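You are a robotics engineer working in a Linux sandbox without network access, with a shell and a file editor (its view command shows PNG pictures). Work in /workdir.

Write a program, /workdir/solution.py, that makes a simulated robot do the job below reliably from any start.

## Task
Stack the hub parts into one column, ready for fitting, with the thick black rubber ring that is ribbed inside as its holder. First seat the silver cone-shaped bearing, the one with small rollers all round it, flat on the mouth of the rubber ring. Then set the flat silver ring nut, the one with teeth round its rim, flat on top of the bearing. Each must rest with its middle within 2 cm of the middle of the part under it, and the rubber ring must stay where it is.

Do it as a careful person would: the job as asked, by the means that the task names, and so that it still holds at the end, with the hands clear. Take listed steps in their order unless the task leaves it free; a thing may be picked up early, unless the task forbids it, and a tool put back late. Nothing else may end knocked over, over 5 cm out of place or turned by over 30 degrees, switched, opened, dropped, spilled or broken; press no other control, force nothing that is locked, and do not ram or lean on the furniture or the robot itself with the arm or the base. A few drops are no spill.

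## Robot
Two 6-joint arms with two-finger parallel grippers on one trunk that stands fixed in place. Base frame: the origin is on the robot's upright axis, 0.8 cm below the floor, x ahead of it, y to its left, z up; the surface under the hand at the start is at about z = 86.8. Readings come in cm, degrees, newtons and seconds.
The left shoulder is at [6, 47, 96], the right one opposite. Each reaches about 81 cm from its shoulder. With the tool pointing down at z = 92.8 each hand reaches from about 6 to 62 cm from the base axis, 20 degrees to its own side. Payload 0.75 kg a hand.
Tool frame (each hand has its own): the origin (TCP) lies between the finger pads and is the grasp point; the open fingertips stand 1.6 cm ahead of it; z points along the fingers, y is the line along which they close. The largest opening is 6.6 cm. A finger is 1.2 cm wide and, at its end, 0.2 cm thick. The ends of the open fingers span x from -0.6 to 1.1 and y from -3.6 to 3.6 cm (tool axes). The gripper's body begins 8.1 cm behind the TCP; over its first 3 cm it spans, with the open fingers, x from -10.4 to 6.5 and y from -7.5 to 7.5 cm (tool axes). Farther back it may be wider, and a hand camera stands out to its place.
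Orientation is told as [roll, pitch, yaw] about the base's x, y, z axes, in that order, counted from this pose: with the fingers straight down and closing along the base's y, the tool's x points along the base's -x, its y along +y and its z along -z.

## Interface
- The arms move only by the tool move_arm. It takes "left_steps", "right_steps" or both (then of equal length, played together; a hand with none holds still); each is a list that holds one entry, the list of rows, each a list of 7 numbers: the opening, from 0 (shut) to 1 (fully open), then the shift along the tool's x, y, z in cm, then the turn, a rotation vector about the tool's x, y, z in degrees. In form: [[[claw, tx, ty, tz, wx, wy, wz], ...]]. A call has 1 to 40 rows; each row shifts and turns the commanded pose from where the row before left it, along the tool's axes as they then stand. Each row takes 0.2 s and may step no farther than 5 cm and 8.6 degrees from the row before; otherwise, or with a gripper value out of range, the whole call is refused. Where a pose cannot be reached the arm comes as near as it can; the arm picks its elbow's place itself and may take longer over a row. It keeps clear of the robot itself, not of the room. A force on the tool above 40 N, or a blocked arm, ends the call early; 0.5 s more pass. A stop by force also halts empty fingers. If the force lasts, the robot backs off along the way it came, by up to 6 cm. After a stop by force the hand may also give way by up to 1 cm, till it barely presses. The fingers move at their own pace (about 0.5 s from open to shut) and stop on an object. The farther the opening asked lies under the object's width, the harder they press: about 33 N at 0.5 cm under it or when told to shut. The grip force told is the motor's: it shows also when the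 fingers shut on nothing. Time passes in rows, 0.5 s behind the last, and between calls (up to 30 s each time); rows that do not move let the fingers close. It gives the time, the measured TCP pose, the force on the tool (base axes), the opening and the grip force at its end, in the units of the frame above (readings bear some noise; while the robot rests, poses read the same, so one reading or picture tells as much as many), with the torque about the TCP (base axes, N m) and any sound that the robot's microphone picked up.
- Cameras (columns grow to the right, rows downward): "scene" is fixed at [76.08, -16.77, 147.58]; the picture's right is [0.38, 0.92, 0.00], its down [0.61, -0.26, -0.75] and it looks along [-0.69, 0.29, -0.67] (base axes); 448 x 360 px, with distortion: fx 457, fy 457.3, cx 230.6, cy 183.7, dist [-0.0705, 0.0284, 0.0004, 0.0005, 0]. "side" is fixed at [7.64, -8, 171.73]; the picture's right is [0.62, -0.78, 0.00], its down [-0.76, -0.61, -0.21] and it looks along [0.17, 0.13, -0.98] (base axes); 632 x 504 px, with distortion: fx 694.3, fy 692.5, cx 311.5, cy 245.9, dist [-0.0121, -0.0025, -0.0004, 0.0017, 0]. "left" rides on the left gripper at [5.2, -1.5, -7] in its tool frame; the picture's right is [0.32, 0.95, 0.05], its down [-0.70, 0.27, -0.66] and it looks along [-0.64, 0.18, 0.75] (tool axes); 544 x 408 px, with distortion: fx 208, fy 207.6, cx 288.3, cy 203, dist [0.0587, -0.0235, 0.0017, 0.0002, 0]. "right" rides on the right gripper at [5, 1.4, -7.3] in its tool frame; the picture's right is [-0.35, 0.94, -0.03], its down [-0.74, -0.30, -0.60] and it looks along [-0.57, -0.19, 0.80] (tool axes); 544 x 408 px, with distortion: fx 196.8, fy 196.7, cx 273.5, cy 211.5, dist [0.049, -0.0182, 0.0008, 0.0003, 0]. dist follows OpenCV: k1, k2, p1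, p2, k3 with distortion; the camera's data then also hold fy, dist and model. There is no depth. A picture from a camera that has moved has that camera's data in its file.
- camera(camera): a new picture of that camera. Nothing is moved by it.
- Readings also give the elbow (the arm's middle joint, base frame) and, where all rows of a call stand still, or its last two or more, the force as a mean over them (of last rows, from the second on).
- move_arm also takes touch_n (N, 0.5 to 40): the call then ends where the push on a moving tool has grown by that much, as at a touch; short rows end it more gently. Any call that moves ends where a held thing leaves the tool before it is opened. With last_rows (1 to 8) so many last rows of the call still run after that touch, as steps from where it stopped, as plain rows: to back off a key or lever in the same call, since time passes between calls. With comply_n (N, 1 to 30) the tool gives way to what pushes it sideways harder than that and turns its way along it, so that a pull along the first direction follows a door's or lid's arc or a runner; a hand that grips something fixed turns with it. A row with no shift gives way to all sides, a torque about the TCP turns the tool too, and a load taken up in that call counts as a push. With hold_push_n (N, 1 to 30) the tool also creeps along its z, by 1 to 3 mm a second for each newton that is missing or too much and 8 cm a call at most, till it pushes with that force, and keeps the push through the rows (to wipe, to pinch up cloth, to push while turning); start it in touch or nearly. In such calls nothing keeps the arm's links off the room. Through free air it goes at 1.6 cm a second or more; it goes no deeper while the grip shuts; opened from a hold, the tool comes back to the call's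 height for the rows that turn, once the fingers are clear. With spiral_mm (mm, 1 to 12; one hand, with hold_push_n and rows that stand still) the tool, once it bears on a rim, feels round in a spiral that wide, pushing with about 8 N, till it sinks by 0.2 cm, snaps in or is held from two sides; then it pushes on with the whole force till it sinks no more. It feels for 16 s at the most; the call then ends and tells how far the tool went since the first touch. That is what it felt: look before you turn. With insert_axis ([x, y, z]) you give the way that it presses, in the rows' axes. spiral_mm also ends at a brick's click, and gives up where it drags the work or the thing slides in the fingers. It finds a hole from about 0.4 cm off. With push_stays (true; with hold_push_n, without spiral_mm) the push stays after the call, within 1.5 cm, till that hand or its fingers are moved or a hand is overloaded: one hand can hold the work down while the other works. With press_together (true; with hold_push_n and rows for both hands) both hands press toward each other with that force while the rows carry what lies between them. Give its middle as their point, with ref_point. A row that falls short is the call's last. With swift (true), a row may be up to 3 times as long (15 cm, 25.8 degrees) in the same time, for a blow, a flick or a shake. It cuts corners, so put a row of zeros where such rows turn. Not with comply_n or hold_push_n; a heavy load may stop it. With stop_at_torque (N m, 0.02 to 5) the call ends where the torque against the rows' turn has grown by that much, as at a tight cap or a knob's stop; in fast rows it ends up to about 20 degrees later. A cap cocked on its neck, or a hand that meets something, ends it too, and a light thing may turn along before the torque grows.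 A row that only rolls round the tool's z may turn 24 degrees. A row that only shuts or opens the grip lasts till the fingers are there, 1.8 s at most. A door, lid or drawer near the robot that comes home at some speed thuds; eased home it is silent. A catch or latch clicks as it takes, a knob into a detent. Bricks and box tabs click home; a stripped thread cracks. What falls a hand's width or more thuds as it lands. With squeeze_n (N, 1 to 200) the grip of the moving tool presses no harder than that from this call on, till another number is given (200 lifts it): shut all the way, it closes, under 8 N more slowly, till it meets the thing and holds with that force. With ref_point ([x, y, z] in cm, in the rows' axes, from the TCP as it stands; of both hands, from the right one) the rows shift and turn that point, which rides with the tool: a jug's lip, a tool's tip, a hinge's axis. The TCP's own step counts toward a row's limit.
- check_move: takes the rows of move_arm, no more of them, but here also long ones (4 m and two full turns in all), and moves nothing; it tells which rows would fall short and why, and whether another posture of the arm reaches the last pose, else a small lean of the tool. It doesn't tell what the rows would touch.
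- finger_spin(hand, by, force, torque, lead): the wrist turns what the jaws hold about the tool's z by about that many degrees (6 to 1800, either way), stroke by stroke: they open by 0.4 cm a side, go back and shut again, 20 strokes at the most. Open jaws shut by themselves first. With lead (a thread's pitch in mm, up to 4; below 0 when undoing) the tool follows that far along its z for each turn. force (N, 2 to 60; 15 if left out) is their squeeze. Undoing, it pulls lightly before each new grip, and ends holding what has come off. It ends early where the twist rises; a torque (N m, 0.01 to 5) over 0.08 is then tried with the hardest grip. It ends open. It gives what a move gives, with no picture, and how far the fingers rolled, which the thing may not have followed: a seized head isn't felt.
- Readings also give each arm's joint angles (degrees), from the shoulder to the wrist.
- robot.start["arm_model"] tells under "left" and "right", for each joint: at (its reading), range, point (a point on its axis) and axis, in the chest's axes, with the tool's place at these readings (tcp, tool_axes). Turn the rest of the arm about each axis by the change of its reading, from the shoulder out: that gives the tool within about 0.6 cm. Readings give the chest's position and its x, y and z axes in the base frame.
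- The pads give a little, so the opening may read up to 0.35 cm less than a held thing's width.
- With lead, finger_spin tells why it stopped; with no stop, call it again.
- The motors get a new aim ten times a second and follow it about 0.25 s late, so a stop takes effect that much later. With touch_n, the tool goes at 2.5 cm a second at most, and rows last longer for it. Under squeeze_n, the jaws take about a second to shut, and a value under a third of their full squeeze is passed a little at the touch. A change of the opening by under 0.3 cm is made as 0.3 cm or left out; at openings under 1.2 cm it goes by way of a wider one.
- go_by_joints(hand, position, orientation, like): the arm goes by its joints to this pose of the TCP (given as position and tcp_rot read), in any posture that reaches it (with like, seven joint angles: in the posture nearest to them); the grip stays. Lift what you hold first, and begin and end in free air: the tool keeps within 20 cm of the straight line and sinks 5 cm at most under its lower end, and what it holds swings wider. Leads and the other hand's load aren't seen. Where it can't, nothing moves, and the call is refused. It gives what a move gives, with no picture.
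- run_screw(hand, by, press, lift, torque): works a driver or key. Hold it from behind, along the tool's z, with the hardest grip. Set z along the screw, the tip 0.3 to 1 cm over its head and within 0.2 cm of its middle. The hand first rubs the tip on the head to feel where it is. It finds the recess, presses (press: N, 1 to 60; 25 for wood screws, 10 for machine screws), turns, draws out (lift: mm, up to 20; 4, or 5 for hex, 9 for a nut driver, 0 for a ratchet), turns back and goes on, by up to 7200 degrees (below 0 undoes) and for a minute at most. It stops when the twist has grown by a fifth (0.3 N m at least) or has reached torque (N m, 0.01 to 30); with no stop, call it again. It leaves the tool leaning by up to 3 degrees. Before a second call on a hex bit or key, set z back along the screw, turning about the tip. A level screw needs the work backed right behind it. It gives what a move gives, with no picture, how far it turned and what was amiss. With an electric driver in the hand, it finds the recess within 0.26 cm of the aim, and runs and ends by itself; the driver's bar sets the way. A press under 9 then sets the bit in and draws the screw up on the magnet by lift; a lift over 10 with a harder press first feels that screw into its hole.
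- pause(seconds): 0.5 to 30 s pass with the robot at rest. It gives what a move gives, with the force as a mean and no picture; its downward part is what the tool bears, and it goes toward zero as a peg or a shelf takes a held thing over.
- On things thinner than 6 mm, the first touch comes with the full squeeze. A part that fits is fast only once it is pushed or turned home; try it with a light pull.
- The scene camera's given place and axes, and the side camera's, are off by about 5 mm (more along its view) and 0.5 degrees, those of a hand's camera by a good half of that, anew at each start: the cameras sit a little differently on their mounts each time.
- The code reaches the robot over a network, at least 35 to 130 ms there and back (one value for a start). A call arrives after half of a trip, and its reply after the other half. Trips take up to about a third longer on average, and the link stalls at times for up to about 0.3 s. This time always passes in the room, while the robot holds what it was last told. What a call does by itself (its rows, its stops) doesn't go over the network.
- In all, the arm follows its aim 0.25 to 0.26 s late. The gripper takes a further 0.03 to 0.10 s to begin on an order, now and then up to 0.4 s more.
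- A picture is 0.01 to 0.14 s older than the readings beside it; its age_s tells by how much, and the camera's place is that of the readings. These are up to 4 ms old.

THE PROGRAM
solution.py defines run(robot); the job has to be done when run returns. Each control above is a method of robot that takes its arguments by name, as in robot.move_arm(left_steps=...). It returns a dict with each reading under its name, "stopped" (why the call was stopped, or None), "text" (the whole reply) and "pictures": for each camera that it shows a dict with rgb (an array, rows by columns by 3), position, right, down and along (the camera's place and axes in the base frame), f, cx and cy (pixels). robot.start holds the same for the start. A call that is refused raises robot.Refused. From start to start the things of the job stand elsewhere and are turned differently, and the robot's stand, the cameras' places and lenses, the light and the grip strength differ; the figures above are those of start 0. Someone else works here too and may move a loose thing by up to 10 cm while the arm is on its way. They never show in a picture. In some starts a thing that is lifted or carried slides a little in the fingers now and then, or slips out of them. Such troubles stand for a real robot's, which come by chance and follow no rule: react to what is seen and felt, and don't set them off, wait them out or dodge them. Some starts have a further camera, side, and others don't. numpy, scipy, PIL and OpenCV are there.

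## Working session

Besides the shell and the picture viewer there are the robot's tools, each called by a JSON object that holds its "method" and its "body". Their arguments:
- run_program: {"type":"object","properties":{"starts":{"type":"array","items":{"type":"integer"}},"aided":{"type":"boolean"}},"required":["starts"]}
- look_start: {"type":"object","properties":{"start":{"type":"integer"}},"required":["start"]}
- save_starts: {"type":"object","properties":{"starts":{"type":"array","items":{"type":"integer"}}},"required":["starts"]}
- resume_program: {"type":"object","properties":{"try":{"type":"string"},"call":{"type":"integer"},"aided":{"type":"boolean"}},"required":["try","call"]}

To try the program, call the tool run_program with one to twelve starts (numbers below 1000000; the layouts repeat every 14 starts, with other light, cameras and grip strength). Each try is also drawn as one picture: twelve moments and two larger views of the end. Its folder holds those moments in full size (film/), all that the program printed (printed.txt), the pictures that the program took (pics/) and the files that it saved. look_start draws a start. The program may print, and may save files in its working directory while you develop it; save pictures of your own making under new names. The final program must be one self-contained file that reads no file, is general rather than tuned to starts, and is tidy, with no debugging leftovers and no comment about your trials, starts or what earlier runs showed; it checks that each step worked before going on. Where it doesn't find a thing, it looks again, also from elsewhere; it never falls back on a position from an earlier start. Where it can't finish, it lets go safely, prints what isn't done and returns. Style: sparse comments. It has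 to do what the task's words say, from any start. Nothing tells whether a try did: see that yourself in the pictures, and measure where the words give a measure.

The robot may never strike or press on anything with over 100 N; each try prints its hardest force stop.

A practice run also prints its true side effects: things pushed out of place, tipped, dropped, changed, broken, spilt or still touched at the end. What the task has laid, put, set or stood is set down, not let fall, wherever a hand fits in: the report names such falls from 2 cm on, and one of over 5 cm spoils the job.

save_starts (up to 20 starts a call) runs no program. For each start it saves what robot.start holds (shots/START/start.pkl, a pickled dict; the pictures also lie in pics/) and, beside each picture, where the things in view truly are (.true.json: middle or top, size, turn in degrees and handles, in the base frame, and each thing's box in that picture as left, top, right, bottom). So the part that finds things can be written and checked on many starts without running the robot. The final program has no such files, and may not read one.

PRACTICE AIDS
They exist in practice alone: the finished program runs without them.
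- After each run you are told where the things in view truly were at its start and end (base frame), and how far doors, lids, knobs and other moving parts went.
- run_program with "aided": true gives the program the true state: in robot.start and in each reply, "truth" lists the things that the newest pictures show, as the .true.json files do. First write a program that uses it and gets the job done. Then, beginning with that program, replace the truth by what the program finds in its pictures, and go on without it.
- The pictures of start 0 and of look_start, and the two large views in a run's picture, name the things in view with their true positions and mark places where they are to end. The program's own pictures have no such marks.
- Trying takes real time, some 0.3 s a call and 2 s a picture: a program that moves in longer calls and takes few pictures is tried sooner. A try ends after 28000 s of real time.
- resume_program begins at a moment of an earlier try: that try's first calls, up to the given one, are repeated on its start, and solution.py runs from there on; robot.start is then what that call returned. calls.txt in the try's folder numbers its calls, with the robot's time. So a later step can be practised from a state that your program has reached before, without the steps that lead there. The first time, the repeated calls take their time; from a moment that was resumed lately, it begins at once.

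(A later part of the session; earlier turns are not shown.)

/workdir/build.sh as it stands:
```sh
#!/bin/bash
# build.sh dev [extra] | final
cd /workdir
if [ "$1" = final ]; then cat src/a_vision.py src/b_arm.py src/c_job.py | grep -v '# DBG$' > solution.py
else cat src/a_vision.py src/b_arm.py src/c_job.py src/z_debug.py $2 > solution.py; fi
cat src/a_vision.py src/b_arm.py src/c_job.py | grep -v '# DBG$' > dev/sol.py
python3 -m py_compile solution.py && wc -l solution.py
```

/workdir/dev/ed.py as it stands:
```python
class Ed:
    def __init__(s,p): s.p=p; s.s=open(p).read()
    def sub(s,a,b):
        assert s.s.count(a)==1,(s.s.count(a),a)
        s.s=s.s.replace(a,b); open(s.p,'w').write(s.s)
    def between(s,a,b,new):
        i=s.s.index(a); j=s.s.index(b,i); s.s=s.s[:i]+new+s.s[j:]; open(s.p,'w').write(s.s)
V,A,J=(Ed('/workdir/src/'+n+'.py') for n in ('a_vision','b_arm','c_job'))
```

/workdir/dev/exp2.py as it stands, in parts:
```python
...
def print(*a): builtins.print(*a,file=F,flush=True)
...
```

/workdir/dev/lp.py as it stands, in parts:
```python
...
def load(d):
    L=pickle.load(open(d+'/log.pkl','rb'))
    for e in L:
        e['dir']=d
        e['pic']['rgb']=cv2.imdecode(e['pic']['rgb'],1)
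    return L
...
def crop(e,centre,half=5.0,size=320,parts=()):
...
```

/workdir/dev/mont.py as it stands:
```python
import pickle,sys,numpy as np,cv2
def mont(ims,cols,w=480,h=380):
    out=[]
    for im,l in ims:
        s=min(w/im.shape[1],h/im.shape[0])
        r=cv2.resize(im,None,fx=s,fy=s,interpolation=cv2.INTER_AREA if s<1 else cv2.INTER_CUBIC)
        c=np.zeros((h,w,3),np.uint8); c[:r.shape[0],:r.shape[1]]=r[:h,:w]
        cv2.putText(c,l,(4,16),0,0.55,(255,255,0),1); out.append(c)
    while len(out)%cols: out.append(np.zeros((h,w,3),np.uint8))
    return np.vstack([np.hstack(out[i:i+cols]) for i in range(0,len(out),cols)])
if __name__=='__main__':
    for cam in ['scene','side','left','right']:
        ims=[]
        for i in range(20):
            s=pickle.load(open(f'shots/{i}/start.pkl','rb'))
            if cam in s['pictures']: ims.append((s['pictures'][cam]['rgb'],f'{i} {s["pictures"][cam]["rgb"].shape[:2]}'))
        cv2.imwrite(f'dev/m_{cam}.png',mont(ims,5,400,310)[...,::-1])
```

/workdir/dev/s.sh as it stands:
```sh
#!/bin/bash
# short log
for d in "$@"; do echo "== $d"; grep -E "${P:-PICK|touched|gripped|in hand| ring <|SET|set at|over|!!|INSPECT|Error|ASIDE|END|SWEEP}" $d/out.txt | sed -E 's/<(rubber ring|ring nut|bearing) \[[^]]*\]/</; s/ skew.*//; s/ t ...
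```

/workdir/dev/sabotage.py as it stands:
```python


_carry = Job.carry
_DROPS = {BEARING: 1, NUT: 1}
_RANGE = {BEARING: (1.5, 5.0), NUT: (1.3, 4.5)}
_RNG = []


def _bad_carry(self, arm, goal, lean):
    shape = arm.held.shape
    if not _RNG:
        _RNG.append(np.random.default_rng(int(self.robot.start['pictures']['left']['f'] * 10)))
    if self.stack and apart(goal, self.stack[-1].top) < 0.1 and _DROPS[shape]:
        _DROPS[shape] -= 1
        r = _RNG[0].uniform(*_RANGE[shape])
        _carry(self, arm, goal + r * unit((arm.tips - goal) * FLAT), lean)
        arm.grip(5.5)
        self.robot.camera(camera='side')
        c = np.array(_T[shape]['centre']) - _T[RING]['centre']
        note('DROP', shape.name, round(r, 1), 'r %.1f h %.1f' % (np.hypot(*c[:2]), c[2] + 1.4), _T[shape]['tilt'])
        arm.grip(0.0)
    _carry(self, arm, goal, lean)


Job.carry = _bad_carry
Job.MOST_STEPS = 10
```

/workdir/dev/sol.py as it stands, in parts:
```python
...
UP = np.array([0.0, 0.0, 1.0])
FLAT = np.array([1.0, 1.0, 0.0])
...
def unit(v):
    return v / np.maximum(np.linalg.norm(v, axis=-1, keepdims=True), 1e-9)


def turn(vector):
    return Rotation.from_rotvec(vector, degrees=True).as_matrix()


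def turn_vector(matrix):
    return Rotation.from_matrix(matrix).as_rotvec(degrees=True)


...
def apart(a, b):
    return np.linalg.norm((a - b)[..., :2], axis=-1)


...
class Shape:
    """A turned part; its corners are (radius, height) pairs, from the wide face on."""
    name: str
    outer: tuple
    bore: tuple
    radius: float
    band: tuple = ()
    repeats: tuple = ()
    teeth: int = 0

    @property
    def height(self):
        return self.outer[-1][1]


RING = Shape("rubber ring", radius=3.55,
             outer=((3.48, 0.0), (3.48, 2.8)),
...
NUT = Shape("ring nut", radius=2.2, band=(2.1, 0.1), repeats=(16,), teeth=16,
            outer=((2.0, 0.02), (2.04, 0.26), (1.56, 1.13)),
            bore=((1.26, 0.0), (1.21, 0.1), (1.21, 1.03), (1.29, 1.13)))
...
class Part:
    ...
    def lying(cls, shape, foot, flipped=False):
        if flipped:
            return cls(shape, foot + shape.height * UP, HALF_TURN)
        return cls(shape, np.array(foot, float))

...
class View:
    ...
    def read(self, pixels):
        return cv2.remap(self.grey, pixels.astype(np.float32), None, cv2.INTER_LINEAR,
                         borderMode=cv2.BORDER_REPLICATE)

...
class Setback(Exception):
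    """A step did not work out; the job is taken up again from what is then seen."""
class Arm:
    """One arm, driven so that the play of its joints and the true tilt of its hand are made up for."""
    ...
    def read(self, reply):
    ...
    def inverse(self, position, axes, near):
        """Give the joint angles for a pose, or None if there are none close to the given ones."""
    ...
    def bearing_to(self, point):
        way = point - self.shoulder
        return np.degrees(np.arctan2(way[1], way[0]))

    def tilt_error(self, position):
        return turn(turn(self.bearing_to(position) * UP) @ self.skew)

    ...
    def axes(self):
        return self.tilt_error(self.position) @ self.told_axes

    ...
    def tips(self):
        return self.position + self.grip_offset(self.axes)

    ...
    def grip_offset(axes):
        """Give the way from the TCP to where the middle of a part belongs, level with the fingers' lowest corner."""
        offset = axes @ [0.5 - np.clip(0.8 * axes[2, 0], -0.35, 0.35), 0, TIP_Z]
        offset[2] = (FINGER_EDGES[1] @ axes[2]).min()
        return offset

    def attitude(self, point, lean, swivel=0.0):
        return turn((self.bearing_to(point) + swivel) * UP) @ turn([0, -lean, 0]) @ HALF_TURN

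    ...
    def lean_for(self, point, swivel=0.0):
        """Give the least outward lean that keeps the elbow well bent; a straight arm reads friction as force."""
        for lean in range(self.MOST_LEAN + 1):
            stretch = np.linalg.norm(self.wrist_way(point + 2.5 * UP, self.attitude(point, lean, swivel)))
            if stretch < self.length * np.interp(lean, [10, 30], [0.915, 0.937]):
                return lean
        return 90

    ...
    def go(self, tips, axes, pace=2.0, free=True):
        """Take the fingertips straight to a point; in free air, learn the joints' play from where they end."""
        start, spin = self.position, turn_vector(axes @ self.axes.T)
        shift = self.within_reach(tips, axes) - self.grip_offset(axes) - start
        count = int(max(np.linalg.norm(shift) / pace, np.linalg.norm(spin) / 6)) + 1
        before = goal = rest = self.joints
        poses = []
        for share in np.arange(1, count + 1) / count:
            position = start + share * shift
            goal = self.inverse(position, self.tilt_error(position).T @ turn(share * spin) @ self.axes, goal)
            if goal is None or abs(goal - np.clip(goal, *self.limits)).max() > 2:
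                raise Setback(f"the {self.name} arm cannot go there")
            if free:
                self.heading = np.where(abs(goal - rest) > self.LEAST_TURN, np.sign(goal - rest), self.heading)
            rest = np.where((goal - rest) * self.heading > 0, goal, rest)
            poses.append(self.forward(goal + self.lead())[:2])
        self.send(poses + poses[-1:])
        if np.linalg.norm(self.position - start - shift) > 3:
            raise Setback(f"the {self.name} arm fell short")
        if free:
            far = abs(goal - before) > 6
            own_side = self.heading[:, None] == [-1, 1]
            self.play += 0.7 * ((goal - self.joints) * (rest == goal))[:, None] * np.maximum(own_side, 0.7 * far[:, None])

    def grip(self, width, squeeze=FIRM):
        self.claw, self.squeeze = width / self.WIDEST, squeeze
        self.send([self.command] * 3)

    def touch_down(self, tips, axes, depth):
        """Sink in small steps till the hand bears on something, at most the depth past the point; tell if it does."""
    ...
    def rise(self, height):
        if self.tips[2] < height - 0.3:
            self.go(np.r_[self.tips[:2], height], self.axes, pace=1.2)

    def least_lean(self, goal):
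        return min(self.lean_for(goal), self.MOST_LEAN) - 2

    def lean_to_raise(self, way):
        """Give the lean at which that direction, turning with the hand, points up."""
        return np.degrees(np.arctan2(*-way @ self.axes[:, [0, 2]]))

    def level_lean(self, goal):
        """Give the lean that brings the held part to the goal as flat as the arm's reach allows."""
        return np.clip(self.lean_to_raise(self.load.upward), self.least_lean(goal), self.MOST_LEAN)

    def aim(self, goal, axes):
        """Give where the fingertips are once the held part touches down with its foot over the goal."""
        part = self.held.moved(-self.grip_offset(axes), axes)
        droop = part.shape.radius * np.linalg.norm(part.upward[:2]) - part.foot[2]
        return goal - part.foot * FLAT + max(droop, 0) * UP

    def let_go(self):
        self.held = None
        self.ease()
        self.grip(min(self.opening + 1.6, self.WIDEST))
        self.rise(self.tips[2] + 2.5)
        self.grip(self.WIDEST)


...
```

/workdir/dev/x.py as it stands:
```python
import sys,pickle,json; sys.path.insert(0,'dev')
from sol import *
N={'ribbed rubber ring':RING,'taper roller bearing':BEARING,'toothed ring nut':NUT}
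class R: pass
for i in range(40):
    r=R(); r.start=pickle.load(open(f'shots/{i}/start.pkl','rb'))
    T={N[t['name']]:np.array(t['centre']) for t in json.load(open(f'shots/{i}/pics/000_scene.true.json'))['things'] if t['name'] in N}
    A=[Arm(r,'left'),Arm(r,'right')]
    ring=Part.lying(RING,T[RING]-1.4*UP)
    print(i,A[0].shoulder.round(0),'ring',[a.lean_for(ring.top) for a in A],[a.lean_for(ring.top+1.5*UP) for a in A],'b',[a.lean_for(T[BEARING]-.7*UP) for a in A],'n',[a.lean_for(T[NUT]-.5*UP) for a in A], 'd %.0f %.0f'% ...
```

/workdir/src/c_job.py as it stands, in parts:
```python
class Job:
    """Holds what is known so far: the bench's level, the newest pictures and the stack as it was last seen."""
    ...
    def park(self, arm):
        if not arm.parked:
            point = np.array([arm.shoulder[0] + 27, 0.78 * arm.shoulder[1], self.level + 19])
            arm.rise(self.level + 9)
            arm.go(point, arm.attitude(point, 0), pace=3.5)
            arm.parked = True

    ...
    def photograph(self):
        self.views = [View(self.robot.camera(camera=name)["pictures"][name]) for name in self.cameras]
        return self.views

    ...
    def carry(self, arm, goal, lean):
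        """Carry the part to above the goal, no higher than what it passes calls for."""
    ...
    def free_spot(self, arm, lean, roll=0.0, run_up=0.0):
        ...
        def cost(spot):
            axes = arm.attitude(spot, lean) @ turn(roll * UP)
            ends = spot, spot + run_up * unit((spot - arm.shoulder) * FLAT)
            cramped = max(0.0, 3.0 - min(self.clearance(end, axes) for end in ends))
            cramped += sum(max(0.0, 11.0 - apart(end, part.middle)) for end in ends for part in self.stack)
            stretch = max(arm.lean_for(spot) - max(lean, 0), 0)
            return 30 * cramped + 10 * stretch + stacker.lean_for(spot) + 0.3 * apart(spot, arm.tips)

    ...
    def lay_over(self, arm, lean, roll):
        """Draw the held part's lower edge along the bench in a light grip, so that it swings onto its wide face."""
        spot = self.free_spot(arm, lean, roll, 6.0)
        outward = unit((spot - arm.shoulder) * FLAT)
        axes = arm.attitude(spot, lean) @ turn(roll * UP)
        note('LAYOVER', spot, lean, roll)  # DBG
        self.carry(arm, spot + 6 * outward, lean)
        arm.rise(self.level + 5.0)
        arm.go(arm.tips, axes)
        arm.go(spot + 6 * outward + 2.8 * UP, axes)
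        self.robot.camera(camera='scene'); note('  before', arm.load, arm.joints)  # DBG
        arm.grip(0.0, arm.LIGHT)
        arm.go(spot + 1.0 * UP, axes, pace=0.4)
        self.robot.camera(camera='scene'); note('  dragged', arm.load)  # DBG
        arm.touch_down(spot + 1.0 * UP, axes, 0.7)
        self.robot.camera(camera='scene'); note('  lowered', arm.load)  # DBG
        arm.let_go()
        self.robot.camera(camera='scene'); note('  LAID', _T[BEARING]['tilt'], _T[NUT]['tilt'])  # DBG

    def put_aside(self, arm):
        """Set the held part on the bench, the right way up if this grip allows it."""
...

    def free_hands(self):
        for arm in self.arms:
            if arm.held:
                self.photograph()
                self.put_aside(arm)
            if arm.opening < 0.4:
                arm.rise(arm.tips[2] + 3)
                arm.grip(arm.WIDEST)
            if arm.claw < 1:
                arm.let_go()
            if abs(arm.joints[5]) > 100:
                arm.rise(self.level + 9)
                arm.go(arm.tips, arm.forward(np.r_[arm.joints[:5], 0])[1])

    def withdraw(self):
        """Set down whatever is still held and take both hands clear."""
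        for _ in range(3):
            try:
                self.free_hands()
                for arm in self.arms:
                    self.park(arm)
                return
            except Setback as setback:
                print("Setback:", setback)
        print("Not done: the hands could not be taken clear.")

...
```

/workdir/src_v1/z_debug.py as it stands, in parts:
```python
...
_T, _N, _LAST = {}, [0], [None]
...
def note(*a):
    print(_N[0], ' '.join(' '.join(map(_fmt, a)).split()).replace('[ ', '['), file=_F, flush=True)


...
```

{"method": "run_program", "body": {"starts": [34,35], "aided": true}}

```text
start 34: the program ran to its end; ended at 218 s after 205 calls; force stops 0; side effects: the hand isn't clear of ring nut; picture: runs/019_start34/film.png
truly, at the start (base frame, cm): taper roller bearing middle [38.7, 28.5, 87.5], turned 72.0 degrees; ribbed rubber ring middle [38.0, 13.8, 88.1], turned 153.0 degrees; toothed ring nut middle [47.4, 8.9, 87.3], turned 88.0 degrees; rusty stud hook middle [57.4, 21.7, 87.9], turned -119.0 degrees; rusty mounting plate middle [61.1, -2.0, 87.4], turned -55.0 degrees; push-fit air connector middle [61.3, -8.5, 88.1], turned 169.0 degrees; stepped clamp middle [61.5, 29.9, 87.4], turned -1.0 degrees; adjustable link rod middle [62.6, 10.8, 87.7], turned 133.0 degrees; long guard bracket middle [60.1, 14.3, 87.6], turned -141.0 degrees; parts scale middle [59.2, 55.9, 87.6], turned -95.0 degrees; grey mounting plate middle [69.6, 7.0, 87.6], turned 71.0 degrees
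truly, at the end (base frame, cm): taper roller bearing middle [37.9, 13.5, 90.3], turned 110.0 degrees; ribbed rubber ring middle [37.8, 13.6, 88.1], turned 151.0 degrees; toothed ring nut middle [37.6, 27.5, 87.3], turned -135.0 degrees; rusty stud hook middle [57.4, 21.7, 87.9], turned -119.0 degrees; stepped clamp middle [61.5, 29.9, 87.4], turned -1.0 degrees; parts scale tare button middle [50.2, 51.1, 88.7], slid to -0.0 (shut 0.0, open 0.2); bolt gauge block middle [57.2, -37.8, 89.2], turned -87.0 degrees; long guard bracket middle [60.1, 14.3, 87.6], turned -141.0 degrees; adjustable link rod middle [62.6, 10.8, 87.7], turned 133.0 degrees; sorting tray middle [57.8, -51.3, 88.5], turned -85.0 degrees; slide clip middle [69.6, 23.8, 87.2], turned -143.0 degrees; rod end middle [67.6, 15.6, 87.5], turned 133.0 degrees; parts scale middle [59.2, 55.9, 87.6], turned -95.0 degrees; channel bracket middle [70.4, 37.8, 88.6], turned 88.0 degrees; sorting tray middle [68.2, -37.3, 88.5], turned -89.0 degrees; amber reflector middle [73.7, 19.7, 87.1], turned -143.0 degrees
truly, parts that move: parts scale tare button slides from 0 (shut) to 2 (open) mm: -0 at the start, -0 to -0 on the way, -0 at the end
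Setback: the bearing left the fingers
Setback: the ring nut left the fingers
Setback: the left arm cannot go there
Setback: the left arm cannot go there
Setback: the left arm cannot go there
Setback: the left arm cannot go there
Setback: the left arm cannot go there
Setback: the left arm cannot go there
Setback: the left arm cannot go there
Setback: the left arm cannot go there
Setback: the left arm cannot go there
Not done: the hands could not be taken clear.
Not done: the ring nut is not seen on the stack.

start 35: the program ran to its end; ended at 185 s after 168 calls; force stops 0; side effects: taper bearing is still touched; picture: runs/019_start35/film.png
truly, at the start (base frame, cm): taper roller bearing middle [32.9, 8.0, 86.1], turned 55.0 degrees; ribbed rubber ring middle [42.0, 4.3, 86.8], turned 123.0 degrees; toothed ring nut middle [46.5, -26.4, 85.9], turned 103.0 degrees; push-fit air connector middle [62.6, -22.4, 86.7], turned 160.0 degrees; rusty mounting plate middle [63.4, -16.0, 86.0], turned -64.0 degrees
truly, at the end (base frame, cm): taper roller bearing middle [44.4, -25.2, 90.9], turned 121.0 degrees; ribbed rubber ring middle [42.0, 4.3, 86.8], turned 123.0 degrees; toothed ring nut middle [46.5, -26.4, 85.9], turned 103.0 degrees; push-fit air connector middle [62.6, -22.4, 86.7], turned 160.0 degrees; rusty mounting plate middle [63.4, -16.0, 86.0], turned -64.0 degrees; air tube middle [69.2, -30.7, 85.9]; bolt gauge block middle [53.7, -50.7, 87.9], turned -97.0 degrees; air tube middle [73.2, -30.7, 85.9]; adjustable link rod middle [67.0, -3.6, 86.4], turned 124.0 degrees; sorting tray middle [64.6, -52.0, 87.1], turned -99.0 degrees; long guard bracket middle [65.1, 0.2, 86.3], turned -151.0 degrees; long link strap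 middle [76.3, -14.6, 85.5], turned -157.0 degrees; eight by twenty-two hex bolt middle [79.3, -25.0, 85.9], turned 103.0 degrees; long link strap middle [79.2, -16.0, 85.5], turned 29.0 degrees; short link strap middle [80.0, -18.4, 85.5], turned -144.0 degrees; short link strap middle [80.5, -20.9, 85.5], turned -139.0 degrees
Setback: the bearing left the fingers
Setback: the right arm cannot go there
Setback: the right arm cannot go there
Setback: the right arm cannot go there
Setback: the right arm cannot go there
Setback: the right arm cannot go there
Setback: the right arm cannot go there
Setback: the right arm cannot go there
Setback: the right arm cannot go there
Setback: the right arm cannot go there
Setback: the right arm cannot go there
Setback: the right arm cannot go there
Not done: the hands could not be taken clear.
Not done: the bearing is not seen on the stack.
Not done: the ring nut is not seen on the stack.
```

```bash
cd /workdir && P='DROP|STRAY|END|PICK|ASIDE|LAYOVER|LAID|before|dragged|lowered|SETBACK|gripped|touched|!!' N=200 W=150 dev/s.sh runs/019_*
```

```text
== runs/019_start34
7 PICK left < sc 0.00 d [-0.1 0.41 0.01] t0> 0 0
22 touched [-0.03 -0.1 0. ] -0.1
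24 gripped -0.13 13.5 4.46
34 DROP bearing 2.5 r 2.9 h 3.6 0
35 SETBACK the bearing left the fingers
40 INSPECT 2 < sc 0.00 d [0.09 0.19 -0.2 ] t0> [0.55 2.87 0. ] STRAY <bearing [38.59 16.89 89.36] tilt [0. 0.] sc 0.00 d [0.09 0.19 -0.2 ] t0>
40 PICK left < sc 0.00 d [0.09 0.19 -0.2 ] t0> 0 -60
56 touched [-0.06 0.01 0. ] -0.2
57 gripped -0.24 5.8 4.44
81 PICK left < sc 0.00 d [-0.19 0.16 0.07] t0> 9 0
94 touched [-0.11 -0.02 0.02] -0.04
96 gripped -0.1 10.0 4.16
103 DROP ring nut 3.1 r 10.5 h 0.6 180
104 SETBACK the ring nut left the fingers
117 PICK left < sc 0.00 d [-0.05 0. -0.24] t180> 9 0
129 touched [-0.21 0.01 0.03] -0.03
131 gripped -0.06 11.1 4.21
133 ASIDE [32. 2. 86.56] 9.251167868774218
155 PICK left < sc 0.00 d [-0.01 0.46 0.27] t180> 35 0
174 touched [0.07 0.08 -0.05] 0.25
176 gripped 0.21 10.1 4.16
178 LAYOVER [36. 28. 86.56] 41 170.0
183 before < tilt [-49.6 25. ] sc 0.65 d [0.13 -0.94 -0.15] t102> [34.33 -0.96 134.31 -36.59 7.24 -134.2 ]
186 dragged < tilt [-49.7 25.5] sc 0.65 d [0.23 -0.95 -0.1 ] t99>
199 lowered < tilt [-49.6 26.2] sc 0.65 d [0.08 -1.12 -0.8 ] t108>
201 SETBACK the left arm cannot go there
203 SETBACK the left arm cannot go there
203 SETBACK the left arm cannot go there
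203 SETBACK the left arm cannot go there
203 SETBACK the left arm cannot go there
203 SETBACK the left arm cannot go there
205 END 2 ([0.1, -0.1, 2.2], 1) ([-0.3, 14.0, -3.0], 180)
== runs/019_start35
12 PICK left < sc 0.00 d [-0.15 0.21 0.32] t0> 2 0
28 touched [0.04 0.05 -0. ] -0.16
30 gripped -0.17 14.7 4.51
40 DROP bearing 3.5 r 8.7 h 0.7 180
41 SETBACK the bearing left the fingers
60 PICK left < sc 0.00 d [-0.31 0.25 0.33] t180> 35 0
77 touched [-0.04 0.06 0.03] 0.1
79 gripped 0.1 10.9 4.48
81 LAYOVER [38. -12. 85.41] 41 170.0
83 !! 30.3 None []
85 !! 32.0 None []
87 before < tilt [-31.3 45.7] sc 0.92 d [0.14 -0.18 0.02] t106> [61.53 54.66 43.94 -0.1 41.35 -170. ]
90 dragged < tilt [-31.4 46. ] sc 0.92 d [0.25 -0.25 0.03] t103>
102 lowered < tilt [-31.5 46.3] sc 0.92 d [0.23 -0.23 0.04] t103>
107 LAID 180 0
117 PICK right < sc 0.00 d [-0.31 -0.26 0.26] t180> 35 0
134 touched [-0.02 -0.02 0.01] 0.1
136 gripped 0.1 7.8 4.38
138 LAYOVER [40. -28. 85.41] 41 170.0
144 before < tilt [-45.5 -31.9] sc 0.87 d [0.61 0.24 0.39] t106> [29.15 5.6 127.87 0.3 5.9 170.06]
145 SETBACK the right arm cannot go there
147 LAYOVER [38. -12. 85.41] 41 170.0
148 SETBACK the right arm cannot go there
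150 LAYOVER [38. -12. 85.41] 41 170.0
150 SETBACK the right arm cannot go there
152 LAYOVER [38. -12. 85.41] 41 170.0
152 SETBACK the right arm cannot go there
154 LAYOVER [38. -12. 85.41] 41 170.0
154 SETBACK the right arm cannot go there
156 LAYOVER [38. -12. 85.41] 41 170.0
156 SETBACK the right arm cannot go there
158 LAYOVER [38. -12. 85.41] 41 170.0
158 SETBACK the right arm cannot go there
160 LAYOVER [38. -12. 85.41] 41 170.0
160 SETBACK the right arm cannot go there
162 LAYOVER [38. -12. 85.41] 41 170.0
164 LAYOVER [38. -12. 85.41] 41 170.0
166 LAYOVER [38. -12. 85.41] 41 170.0
168 END 1 ([2.4, -29.5, 4.1], 106) ([2.1, -1.2, -5.0], 0)
```

```bash
cd /workdir && awk '$1>=85 && $1<=106' runs/019_start35/out.txt | sed -E 's/dq \[[^]]*\]//' | cut -c1-110 | awk 'NR<9 || NR>15'; cat > dev/geo2.py <<'EOF'
import sys,pickle
sys.path.insert(0,'/workdir/dev')
from lp import *
class R: pass
r=R(); r.start=pickle.load(open('shots/0/start.pkl','rb'))
a=Arm(r,'left')
for lean in (0,10,20,30,35,41,50):
    out=[]
    for d in (28,32,36,40,44,48,52,56,60):
        p=a.shoulder*FLAT+d*unit(np.array([1,-1,0]))+87.5*UP
        ax=a.attitude(p,lean); q=a.joints
        for s in np.linspace(0,1,12):
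            q=a.inverse(a.position+(p-a.grip_offset(ax)-a.position)*s, turn(s*turn_vector(ax@a.axes.T))@a.axes, q) if q is not None else None
        out.append(f"{d}:{q[4] if q is not None else np.nan:.0f}")
    print(lean,*out)
EOF
python3 dev/geo2.py; python3 - <<'EOF'
import sys; sys.path.insert(0,'/workdir/dev')
from lp import *
ims=[]
for d,ns in (('runs/019_start35',(87,90,102)),('runs/019_start34',(183,186,199))):
    for e in load(d):
        if e['n'] in ns: ims.append((crop(e,np.array(e['truth']['bearing' if '35' in d else 'ring nut']['centre'])+4*UP,20,450),str(e['n'])))
cv2.imwrite('dev/p.png',mont(ims,3,450,450))
EOF
```

```text
85 !! 32.0 None []
85 go l [39.56 -15. 89.96] err [0.06 -0.02 -0.07]  --++-- -2.6 4.41
86 go l [40.19 -15.93 87.45] err [-0.2 0.05 -0.74]  -+-++- 2.8 4.41
87 before <bearing [40.65 -16.47 87.93] tilt [-31.3 45.7] sc 0.92 d [0.14 -0.18 0.02] t106> [61.53 54.66 43.94
89 go l [38.1 -12.1 86.75] err [0.13 0.04 0.34]  --++-- -3.3 4.44
90 dragged <bearing [38.55 -12.64 87.25] tilt [-31.4 46. ] sc 0.92 d [0.25 -0.25 0.03] t103>
91 go l [38.06 -12.04 86.75] err [0.06 0.04 0.15]  --++-- -4.5 4.44
92 go l [38.06 -12.04 86.75] err [0.06 0.04 0.31]  --++-- -5.2 4.44
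100 go l [38.17 -12.21 86.8 ] err [0.24 0.05 1.62]  --++-- 0.5 4.44
101 go l [38.2 -12.29 86.86] err [0.32 0.03 1.84]  --++-- 1.5 4.44
102 lowered <bearing [38.64 -12.83 87.38] tilt [-31.5 46.3] sc 0.92 d [0.23 -0.23 0.04] t103>
105 go l [38.32 -12.43 89.58] err [0.05 0.11 0.09]  0--0+0 -8.5 6.05
0 28:55 32:57 36:59 40:62 44:66 48:71 52:77 56:86 60:nan
10 28:44 32:45 36:47 40:49 44:52 48:56 52:61 56:68 60:77
20 28:32 32:32 36:33 40:35 44:38 48:41 52:45 56:51 60:57
30 28:20 32:19 36:19 40:21 44:23 48:26 52:29 56:34 60:39
35 28:13 32:11 36:11 40:13 44:15 48:18 52:21 56:26 60:31
41 28:4 32:2 36:2 40:3 44:5 48:8 52:11 56:15 60:20
50 28:nan 32:nan 36:nan 40:nan 44:nan 48:nan 52:nan 56:nan 60:5
```

View /workdir/dev/p.png

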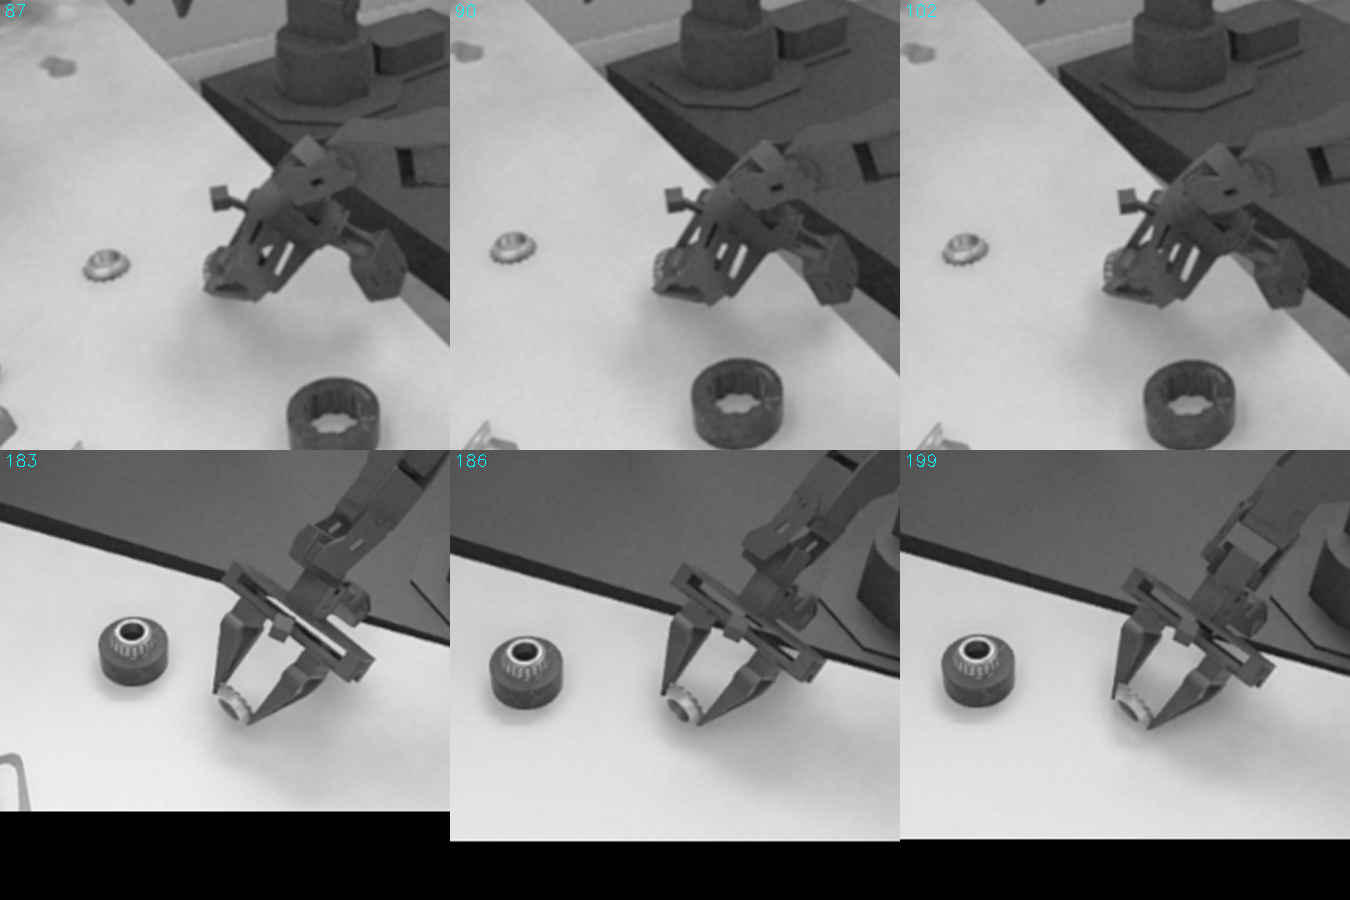

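```bash
cd /workdir && grep -n "def lay_over" -A18 src/c_job.py | head -24 && PYTHONPATH=dev python3 - <<'EOF'
from ed import *
A.sub('''            goal = self.inverse(position, self.tilt_error(position).T @ turn(share * spin) @ self.axes, goal)
            if goal is None or abs(goal - np.clip(goal, *self.limits)).max() > 2:
                raise Setback(f"the {self.name} arm cannot go there")
''','''            pose = position, self.tilt_error(position).T @ turn(share * spin) @ self.axes
            joints = self.inverse(*pose, goal)
            if joints is None:
                free = False
                poses.append(pose)
                continue
            goal = np.clip(joints, *self.limits)
''')
A.sub('''    def lean_to_raise''','''    def most_lean(self, goal):
        """Give the greatest lean that leaves the wrist bent; a straight wrist spins."""
        return np.interp(apart(goal, self.shoulder), [42, 54], [35, self.MOST_LEAN])

    def lean_to_raise''')
A.sub("self.least_lean(goal), self.MOST_LEAN)","self.least_lean(goal), self.most_lean(goal))")
A.sub('''    def least_lean''','''    def unwind(self, point):
        """Go by the joints to above the point, with the hand pointing down and the wrist untwisted."""
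        try:
            self.read(self.robot.go_by_joints(
                hand=self.name, position=point.tolist(), orientation=[0, 0, float(self.bearing_to(point))],
                like=[float(self.joints[0]), 0, 0, 90, 0, 90, 0]))
        except self.robot.Refused as refusal:
            raise Setback(f"a move was refused: {refusal}") from refusal
        self.command, self.heading = (self.position, self.told_axes), np.zeros(6)

    def least_lean''')
J.sub('''            arm.rise(self.level + 9)
            arm.go(point, arm.attitude(point, 0), pace=3.5)
''','''            if arm.twisted:
                arm.rise(self.level + 14)
                arm.unwind(point)
            arm.rise(self.level + 9)
            arm.go(point, arm.attitude(point, 0), pace=3.5)
''')
A.sub('''    @property
    def load(self):''','''    @property
    def twisted(self):
        return abs(self.joints[[3, 5]]).max() > 135 or self.joints[4] < 5

    @property
    def load(self):''')
J.sub("            stretch = max(arm.lean_for(spot) - max(lean, 0), 0)\n","            stretch = max(arm.lean_for(ends[1]) - max(lean, 0), lean - arm.most_lean(spot), 0)\n")
J.between("        axes = arm.attitude(spot, lean) @ turn(roll * UP)\n        note('LAYOVER'","        self.robot.camera(camera='scene'); note('  LAID'",'''        lean = min(lean, arm.most_lean(spot))
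        axes = arm.attitude(spot, lean) @ turn(roll * UP)
        touching = arm.aim(spot, axes)
        note('LAYOVER', spot, lean, roll)  # DBG
        self.carry(arm, spot + 6 * outward, lean)
        arm.rise(self.level + 5.0)
        arm.go(arm.tips, axes)
        arm.go(touching + 6 * outward + 1.0 * UP, axes)
        arm.touch_down(touching + 6 * outward, axes, 1.5)
        self.robot.camera(camera='scene'); note('  before', arm.load, arm.joints)  # DBG
        arm.grip(0.0, arm.LIGHT)
        arm.go(arm.tips - 6 * outward - 1.2 * UP, axes, pace=0.4, free=False)
        self.robot.camera(camera='scene'); note('  dragged', arm.load, arm.tips[2] - self.level)  # DBG
        arm.let_go()
''')
J.between("    def free_hands","    def withdraw",'''    def free_hands(self):
        for arm in self.arms:
            if arm.held:
                if arm.twisted:
                    self.park(arm)
                self.photograph()
                self.put_aside(arm)
            if arm.opening < 0.4:
                arm.rise(arm.tips[2] + 3)
                arm.grip(arm.WIDEST)
            if arm.claw < 1:
                arm.let_go()
            if arm.twisted:
                self.park(arm)

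''')
EOF
./build.sh dev dev/sabotage.py
```

```text
261:    def lay_over(self, arm, lean, roll):
262-        """Draw the held part's lower edge along the bench in a light grip, so that it swings onto its wide face."""
263-        spot = self.free_spot(arm, lean, roll, 6.0)
264-        outward = unit((spot - arm.shoulder) * FLAT)
265-        axes = arm.attitude(spot, lean) @ turn(roll * UP)
266-        note('LAYOVER', spot, lean, roll)  # DBG
267-        self.carry(arm, spot + 6 * outward, lean)
268-        arm.rise(self.level + 5.0)
269-        arm.go(arm.tips, axes)
270-        arm.go(spot + 6 * outward + 2.8 * UP, axes)
271-        self.robot.camera(camera='scene'); note('  before', arm.load, arm.joints)  # DBG
272-        arm.grip(0.0, arm.LIGHT)
273-        arm.go(spot + 1.0 * UP, axes, pace=0.4)
274-        self.robot.camera(camera='scene'); note('  dragged', arm.load)  # DBG
275-        arm.touch_down(spot + 1.0 * UP, axes, 0.7)
276-        self.robot.camera(camera='scene'); note('  lowered', arm.load)  # DBG
277-        arm.let_go()
278-        self.robot.camera(camera='scene'); note('  LAID', _T[BEARING]['tilt'], _T[NUT]['tilt'])  # DBG
279-
1240 solution.py
```

{"method": "run_program", "body": {"starts": [35], "aided": true}}

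```text
start 35: the program ran to its end; ended at 556 s after 467 calls; force stops 0; side effects: none; picture: runs/020_start35/film.png
truly, at the start (base frame, cm): taper roller bearing middle [32.9, 8.0, 86.1], turned 55.0 degrees; ribbed rubber ring middle [42.0, 4.3, 86.8], turned 123.0 degrees; toothed ring nut middle [46.5, -26.4, 85.9], turned 103.0 degrees; push-fit air connector middle [62.6, -22.4, 86.7], turned 160.0 degrees; rusty mounting plate middle [63.4, -16.0, 86.0], turned -64.0 degrees
truly, at the end (base frame, cm): taper roller bearing middle [42.1, 4.3, 88.9], turned -175.0 degrees; ribbed rubber ring middle [42.0, 4.3, 86.8], turned 123.0 degrees; toothed ring nut middle [43.1, -9.9, 85.9], turned 123.0 degrees; bolt gauge block middle [53.7, -50.7, 87.9], turned -97.0 degrees; push-fit air connector middle [62.6, -22.4, 86.7], turned 160.0 degrees; sorting tray middle [52.0, -64.1, 87.1], turned -95.0 degrees; six by twenty hex bolt middle [65.5, -48.8, 86.2], turned -85.0 degrees; sorting tray middle [64.6, -52.0, 87.1], turned -99.0 degrees; air tube middle [69.2, -30.7, 85.9]; rusty mounting plate middle [63.4, -16.0, 86.0], turned -64.0 degrees; six by twenty hex bolt middle [67.8, -49.2, 86.2], turned 86.0 degrees; eight millimetre washer middle [54.3, -68.4, 85.8], turned -107.0 degrees; parts scale middle [71.4, 43.0, 86.3], turned -100.0 degrees
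truly, parts that move: parts scale tare button slides from 0 (shut) to 2 (open) mm: -0 at the start, -0 to -0 on the way, -0 at the end
Setback: the bearing left the fingers
Setback: the bearing left the fingers
Setback: the ring nut left the fingers
Not done: the ring nut is not seen on the stack.
```

```bash
cd /workdir && d=$(ls -d runs/*_start35 | tail -1); P='DROP|STRAY|END|PICK|ASIDE|LAYOVER|LAID|before|dragged|lowered|SETBACK|!!' N=40 W=150 dev/s.sh $d; n=$(grep -m1 before $d/out.txt | cut -d' ' -f1); awk -v n=$n '$1>=n-5 && $1<=n+3' $d/out.txt | sed -E 's/dq \[[^]]*\]//' | cut -c1-110
```

```text
== runs/020_start35
12 PICK left < sc 0.00 d [-0.19 0.21 0.27] t0> 2 0
37 DROP bearing 3.5 r 4.5 h 2.3 63
38 SETBACK the bearing left the fingers
42 INSPECT 1 < sc 0.00 d [-0.18 0.25 -0.01] t0> STRAY <bearing [38.14 4.6 87.48] tilt [-51.4 -0.9] sc 0.77 d [-0.02 0.29 0.11] t63>
42 PICK left < tilt [-51.4 -0.9] sc 0.77 d [-0.02 0.29 0.11] t63> 1 50
60 LAYOVER [38. -10. 85.42] 41 170.0
82 before < tilt [18. -9.1] sc 0.85 d [0.08 -0.1 0.15] t21> [60.84 54.74 48.68 -0.26 33.18 -170.12]
85 dragged < tilt [17.6 -9.3] sc 0.85 d [0.16 -0.04 0.18] t21> 0.3724729126404043
90 LAID 0 0
97 PICK right < sc 0.00 d [-0.19 -0.17 0.2 ] t0> 18 0
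117 !! 8.0 stopped in row 3 (right hand): the held thing left the tool; the commanded pose is now the measured one []
117 SETBACK the bearing left the fingers
131 PICK right < sc 0.00 d [-0.22 -0.19 0.21] t0> 17 0
160 !! 32.8 None []
161 !! 31.1 None []
162 !! 32.3 None []
177 PICK right < sc 0.00 d [-0.44 -0.04 0.21] t0> 19 0
205 DROP ring nut 2.2 r 8.8 h 0.5 180
206 SETBACK the ring nut left the fingers
219 PICK right < sc 0.00 d [-0.38 -0.21 0.23] t180> 35 30
239 LAYOVER [46. -10. 85.42] 41 170.0
254 before < tilt [-37. -41.6] sc 0.68 d [0.18 0.1 0.4 ] t109> [42.58 30.03 91.94 -0.64 17.05 170.26]
257 dragged < tilt [-37.4 -41.5] sc 0.68 d [0.11 -0.18 -0.29] t121> 0.3649137363839543
262 LAID 1 180
269 PICK right < sc 0.00 d [-0.38 -0.19 0.18] t180> 35 30
289 LAYOVER [40. -12. 85.42] 38.39752447380677 170.0
304 before < tilt [-34.1 -43.4] sc 0.70 d [0.12 0. 0.42] t109> [45.7 21.44 104.71 -0.76 15.25 170.53]
307 dragged < tilt [-34.5 -43. ] sc 0.70 d [-0.05 -0.29 -0.64] t121> 0.36181277284151747
312 LAID 1 180
319 PICK right < sc 0.00 d [-0.64 -0.29 0.71] t180> 35 30
340 LAYOVER [50. -12. 85.42] 41 170.0
352 before < tilt [-40.1 -38.6] sc 0.68 d [0.16 0.16 0.48] t107> [38.2 32.74 86.91 -1.49 19.36 171.3 ]
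355 dragged < tilt [-40.3 -38.7] sc 0.68 d [0.08 -0.1 -0.28] t121> 0.3654995152606233
360 LAID 1 180
367 PICK right < sc 0.00 d [-0.4 -0.22 0.27] t180> 35 30
388 LAYOVER [44. -10. 85.42] 40.51865759140156 170.0
404 before < tilt [-35.4 -43.1] sc 0.78 d [0.19 0.13 0.28] t108> [44.06 27.59 96.04 0.2 15.37 169.07]
407 dragged < tilt [-36. -42.7] sc 0.78 d [0.06 -0.21 -0.53] t121> 0.36776667939189167
412 LAID 1 180
419 PICK right < sc 0.00 d [-0.5 -0.19 0.32] t180> 35 30
77 go l [41.13 -15.73 85.77] err [0.39 -0.06 1.16]  ++---+ 7.3 4.51
78 go l [41.17 -15.8 85.79] err [0.46 -0.07 1.33]  ++---+ 8.5 4.51
79 go l [41.19 -15.85 85.78] err [0.51 -0.07 1.48]  ++---+ 9.5 4.51
80 go l [41.21 -15.9 85.77] err [0.56 -0.08 1.62]  ++---+ 10.6 4.51
81 go l [41.2 -15.9 85.77] err [0.56 -0.09 1.78]  ++---+ 9.9 4.51
82 before <bearing [41.14 -15.78 86.46] tilt [18. -9.1] sc 0.85 d [0.08 -0.1 0.15] t21> [60.84 54.74 48.68 -0.
84 go l [38.49 -11.54 85.79] err [0.82 -0.19 1.18]  ++---+ 5.6 4.58
85 dragged <bearing [38.44 -11.42 86.48] tilt [17.6 -9.3] sc 0.85 d [0.16 -0.04 0.18] t21> 0.3724729126404043
```

```bash
cd /workdir && grep -E "^23[4-9] " runs/020_start35/out.txt | cut -c1-140; cat > dev/exp1.py <<'EOF'


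def _run(robot):
    job = Job(robot)
    arm = job.arms[1]
    job.level = 85.42
    arm.claw = 0.0
    arm.load, arm.held_width = Part.lying(NUT, arm.tips - 0.1 * UP, True), arm.opening
    spot = np.array([42.0, -18.0, job.level])
    LEAN, SW, SQ = 52, 45, 3
    def st(tag):
        robot.camera(camera='scene')
        note(tag, 'tilt', _T[NUT]['tilt'], 'nut', np.array(_T[NUT]['centre']) - spot, 'tips', arm.tips - spot, 'F', arm.push, 'open', arm.opening, arm.joints[3:])
    axes = arm.attitude(spot, LEAN, SW)
    out = unit(axes[:, 2] * FLAT)
    arm.rise(job.level + 6)
    arm.go(spot + 4 * out + 8 * UP, axes); st('EXP a')
    s = np.sign(SW)
    arm.go(arm.tips, axes @ turn(90 * s * UP)); st('EXP b')
    axes = axes @ turn(180 * UP)
    arm.go(arm.tips, axes); st('EXP c')
    t = arm.aim(spot, axes)
    arm.go(t + 4 * out + 1.2 * UP, axes); st('EXP d')
    arm.grip(0.0, SQ)
    for k in range(1, 9):
        arm.go(t + (4 - 1.2 * k) * out + (1.2 - 0.3 * k) * UP, axes, pace=0.4, free=False); st('EXP %d' % k)
    arm.let_go(); st('EXP end')
EOF
cat dev/exp1.py dev/resume_model.py > dev/x.py; ./build.sh dev dev/x.py
```

```text
234 go r [44.41 -4.32 85.34] err [0.05 0.11 0.17] dq [-0.09 0.17 -0.05 -0.24 0.12 0.39] ++++-- 8.3 6.58
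235 follow <ring nut [44.49 -4.4 85.31] tilt [0. 0.] sc 0.68 d [-0.01 -0.3 -0.02] t180>
235 touched [0.05 -0.09 -0.03] 0.03 skew [0.34 -0.35 0. ]
236 go r [44.43 -4.3 85.34] err [0.02 0.11 0.33] dq [-0.07 0.38 -0.15 -0.3 0.06 0.42] ++++-- 8.8 6.58
237 gripped 0.03 5.9 4.23
239 go r [44.42 -4.16 86.8 ] err [0.01 -0.14 -0.04] dq [-0.03 -0.01 0.06 0.77 0.14 -0.48] 0---++ -9.8 4.23
239 LAYOVER [46. -10. 85.42] 41 170.0
1254 solution.py
```

{"method": "resume_program", "body": {"try": "020_start35", "call": 239, "aided": true}}

```text
start 35: the program ran to its end; ended at 303 s after 31 calls; force stops 0; side effects: none; picture: runs/021_start35/film.png
truly, at the start (base frame, cm): taper roller bearing middle [32.9, 8.0, 86.1], turned 55.0 degrees; ribbed rubber ring middle [42.0, 4.3, 86.8], turned 123.0 degrees; toothed ring nut middle [46.5, -26.4, 85.9], turned 103.0 degrees; push-fit air connector middle [62.6, -22.4, 86.7], turned 160.0 degrees; rusty mounting plate middle [63.4, -16.0, 86.0], turned -64.0 degrees
truly, at the end (base frame, cm):
```

```bash
cd /workdir && P='EXP|!!|Error|Setback' W=170 dev/s.sh $(ls -d runs/* | tail -1)
```

```text
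== runs/021_start35
3 EXP a tilt 162 nut [0.4 4.2 9.48] tips [0.54 4.23 8.83] F -4.6 open 4.23 [67.05 47.92 -103. ]
5 EXP b tilt 120 nut [0.6 4.1 10.18] tips [0.6 4.39 10.04] F -2.3 open 4.2 [65.92 48.6 -11.33]
7 EXP c tilt 93 nut [0.3 4.4 10.68] tips [0.45 4.52 10.21] F -4.8 open 4.2 [64.63 48.53 79.67]
9 EXP d tilt 93 nut [0.1 3.7 4.08] tips [0.22 3.75 3.56] F 5.1 open 4.2 [75.64 45.18 63.86]
12 EXP 1 tilt 93 nut [0.2 2.2 3.18] tips [0.34 2.34 2.65] F 4.8 open 4.27 [76.22 45.95 61. ]
14 EXP 2 tilt 93 nut [0.1 1. 2.58] tips [0.19 1.11 2.07] F 3.2 open 4.27 [76.46 46.6 59.08]
16 EXP 3 tilt 93 nut [-0.1 -0.2 2.08] tips [0.02 -0.09 1.57] F 0.6 open 4.27 [76.48 47.67 57.23]
18 EXP 4 tilt 83 nut [-0.3 -0.8 2.18] tips [-0.1 -0.74 1.4 ] F 3.1 open 4.2 [76.93 48.5 55.67]
20 EXP 5 tilt 82 nut [-0.6 -1.6 2.28] tips [-0.41 -1.49 1.58] F 6.9 open 4.2 [76.69 50.22 53.89]
22 EXP 6 tilt 82 nut [-0.6 -2.5 2.38] tips [-0.43 -2.42 1.67] F 9.0 open 4.2 [76.82 51.05 52.73]
24 EXP 7 tilt 81 nut [-0.6 -3.5 2.58] tips [-0.49 -3.46 1.8 ] F 13.8 open 4.2 [76.67 52.25 51.55]
26 EXP 8 tilt 84 nut [-0.7 -4.4 2.38] tips [-0.52 -4.4 1.86] F 18.3 open 4.2 [76.02 53.34 50.6 ]
31 EXP end tilt 84 nut [-0.7 -4.4 2.38] tips [-0.43 -4.09 4.43] F -9.3 open 6.61 [73.55 55.4 55.9 ]
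```

```bash
cd /workdir && python3 - <<'EOF'
s=open('dev/exp1.py').read()
s=s.replace("52, 45, 3","48, 45, 3")
s=s.replace("""    for k in range(1, 9):
        arm.go(t + (4 - 1.2 * k) * out + (1.2 - 0.3 * k) * UP, axes,""","""    for k in range(1, 12):
        axes = arm.attitude(spot, LEAN - 1.5 * max(k - 4, 0), SW) @ turn(180 * UP)
        arm.go(t + (4 - 1.2 * k) * out + (1.2 - 0.3 * k) * UP, axes,""")
open('dev/exp1.py','w').write(s)
EOF
cat dev/exp1.py dev/resume_model.py > dev/x.py; ./build.sh dev dev/x.py
```

```text
1255 solution.py
```

{"method": "resume_program", "body": {"try": "020_start35", "call": 239, "aided": true}}

```text
start 35: the program ran to its end; ended at 307 s after 37 calls; force stops 0; side effects: none; picture: runs/022_start35/film.png
truly, at the start (base frame, cm): taper roller bearing middle [32.9, 8.0, 86.1], turned 55.0 degrees; ribbed rubber ring middle [42.0, 4.3, 86.8], turned 123.0 degrees; toothed ring nut middle [46.5, -26.4, 85.9], turned 103.0 degrees; push-fit air connector middle [62.6, -22.4, 86.7], turned 160.0 degrees; rusty mounting plate middle [63.4, -16.0, 86.0], turned -64.0 degrees
truly, at the end (base frame, cm): taper roller bearing middle [42.1, 4.3, 88.9], turned -175.0 degrees; ribbed rubber ring middle [42.0, 4.3, 86.8], turned 123.0 degrees; toothed ring nut middle [41.0, -27.1, 85.9], turned -107.0 degrees; push-fit air connector middle [62.6, -22.4, 86.7], turned 160.0 degrees; rusty mounting plate middle [63.4, -16.0, 86.0], turned -64.0 degrees; bolt gauge block middle [53.7, -50.7, 87.9], turned -97.0 degrees; air tube middle [69.2, -30.7, 85.9]; air tube middle [73.2, -30.7, 85.9]; adjustable link rod middle [67.0, -3.6, 86.4], turned 124.0 degrees; parts scale tare button middle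 [62.0, 39.0, 87.3], slid to -0.0 (shut 0.0, open 0.2); long guard bracket middle [65.1, 0.2, 86.3], turned -151.0 degrees; long link strap middle [76.3, -14.6, 85.5], turned -157.0 degrees; sorting tray middle [52.0, -64.1, 87.1], turned -95.0 degrees; eight by twenty-two hex bolt middle [79.3, -25.0, 85.9], turned 103.0 degrees; blanking plug middle [80.5, -30.6, 85.7], turned -89.0 degrees; long link strap middle [79.2, -16.0, 85.5], turned 29.0 degrees
truly, parts that move: parts scale tare button slides from 0 (shut) to 2 (open) mm: -0 at the start, -0 to -0 on the way, -0 at the end
```

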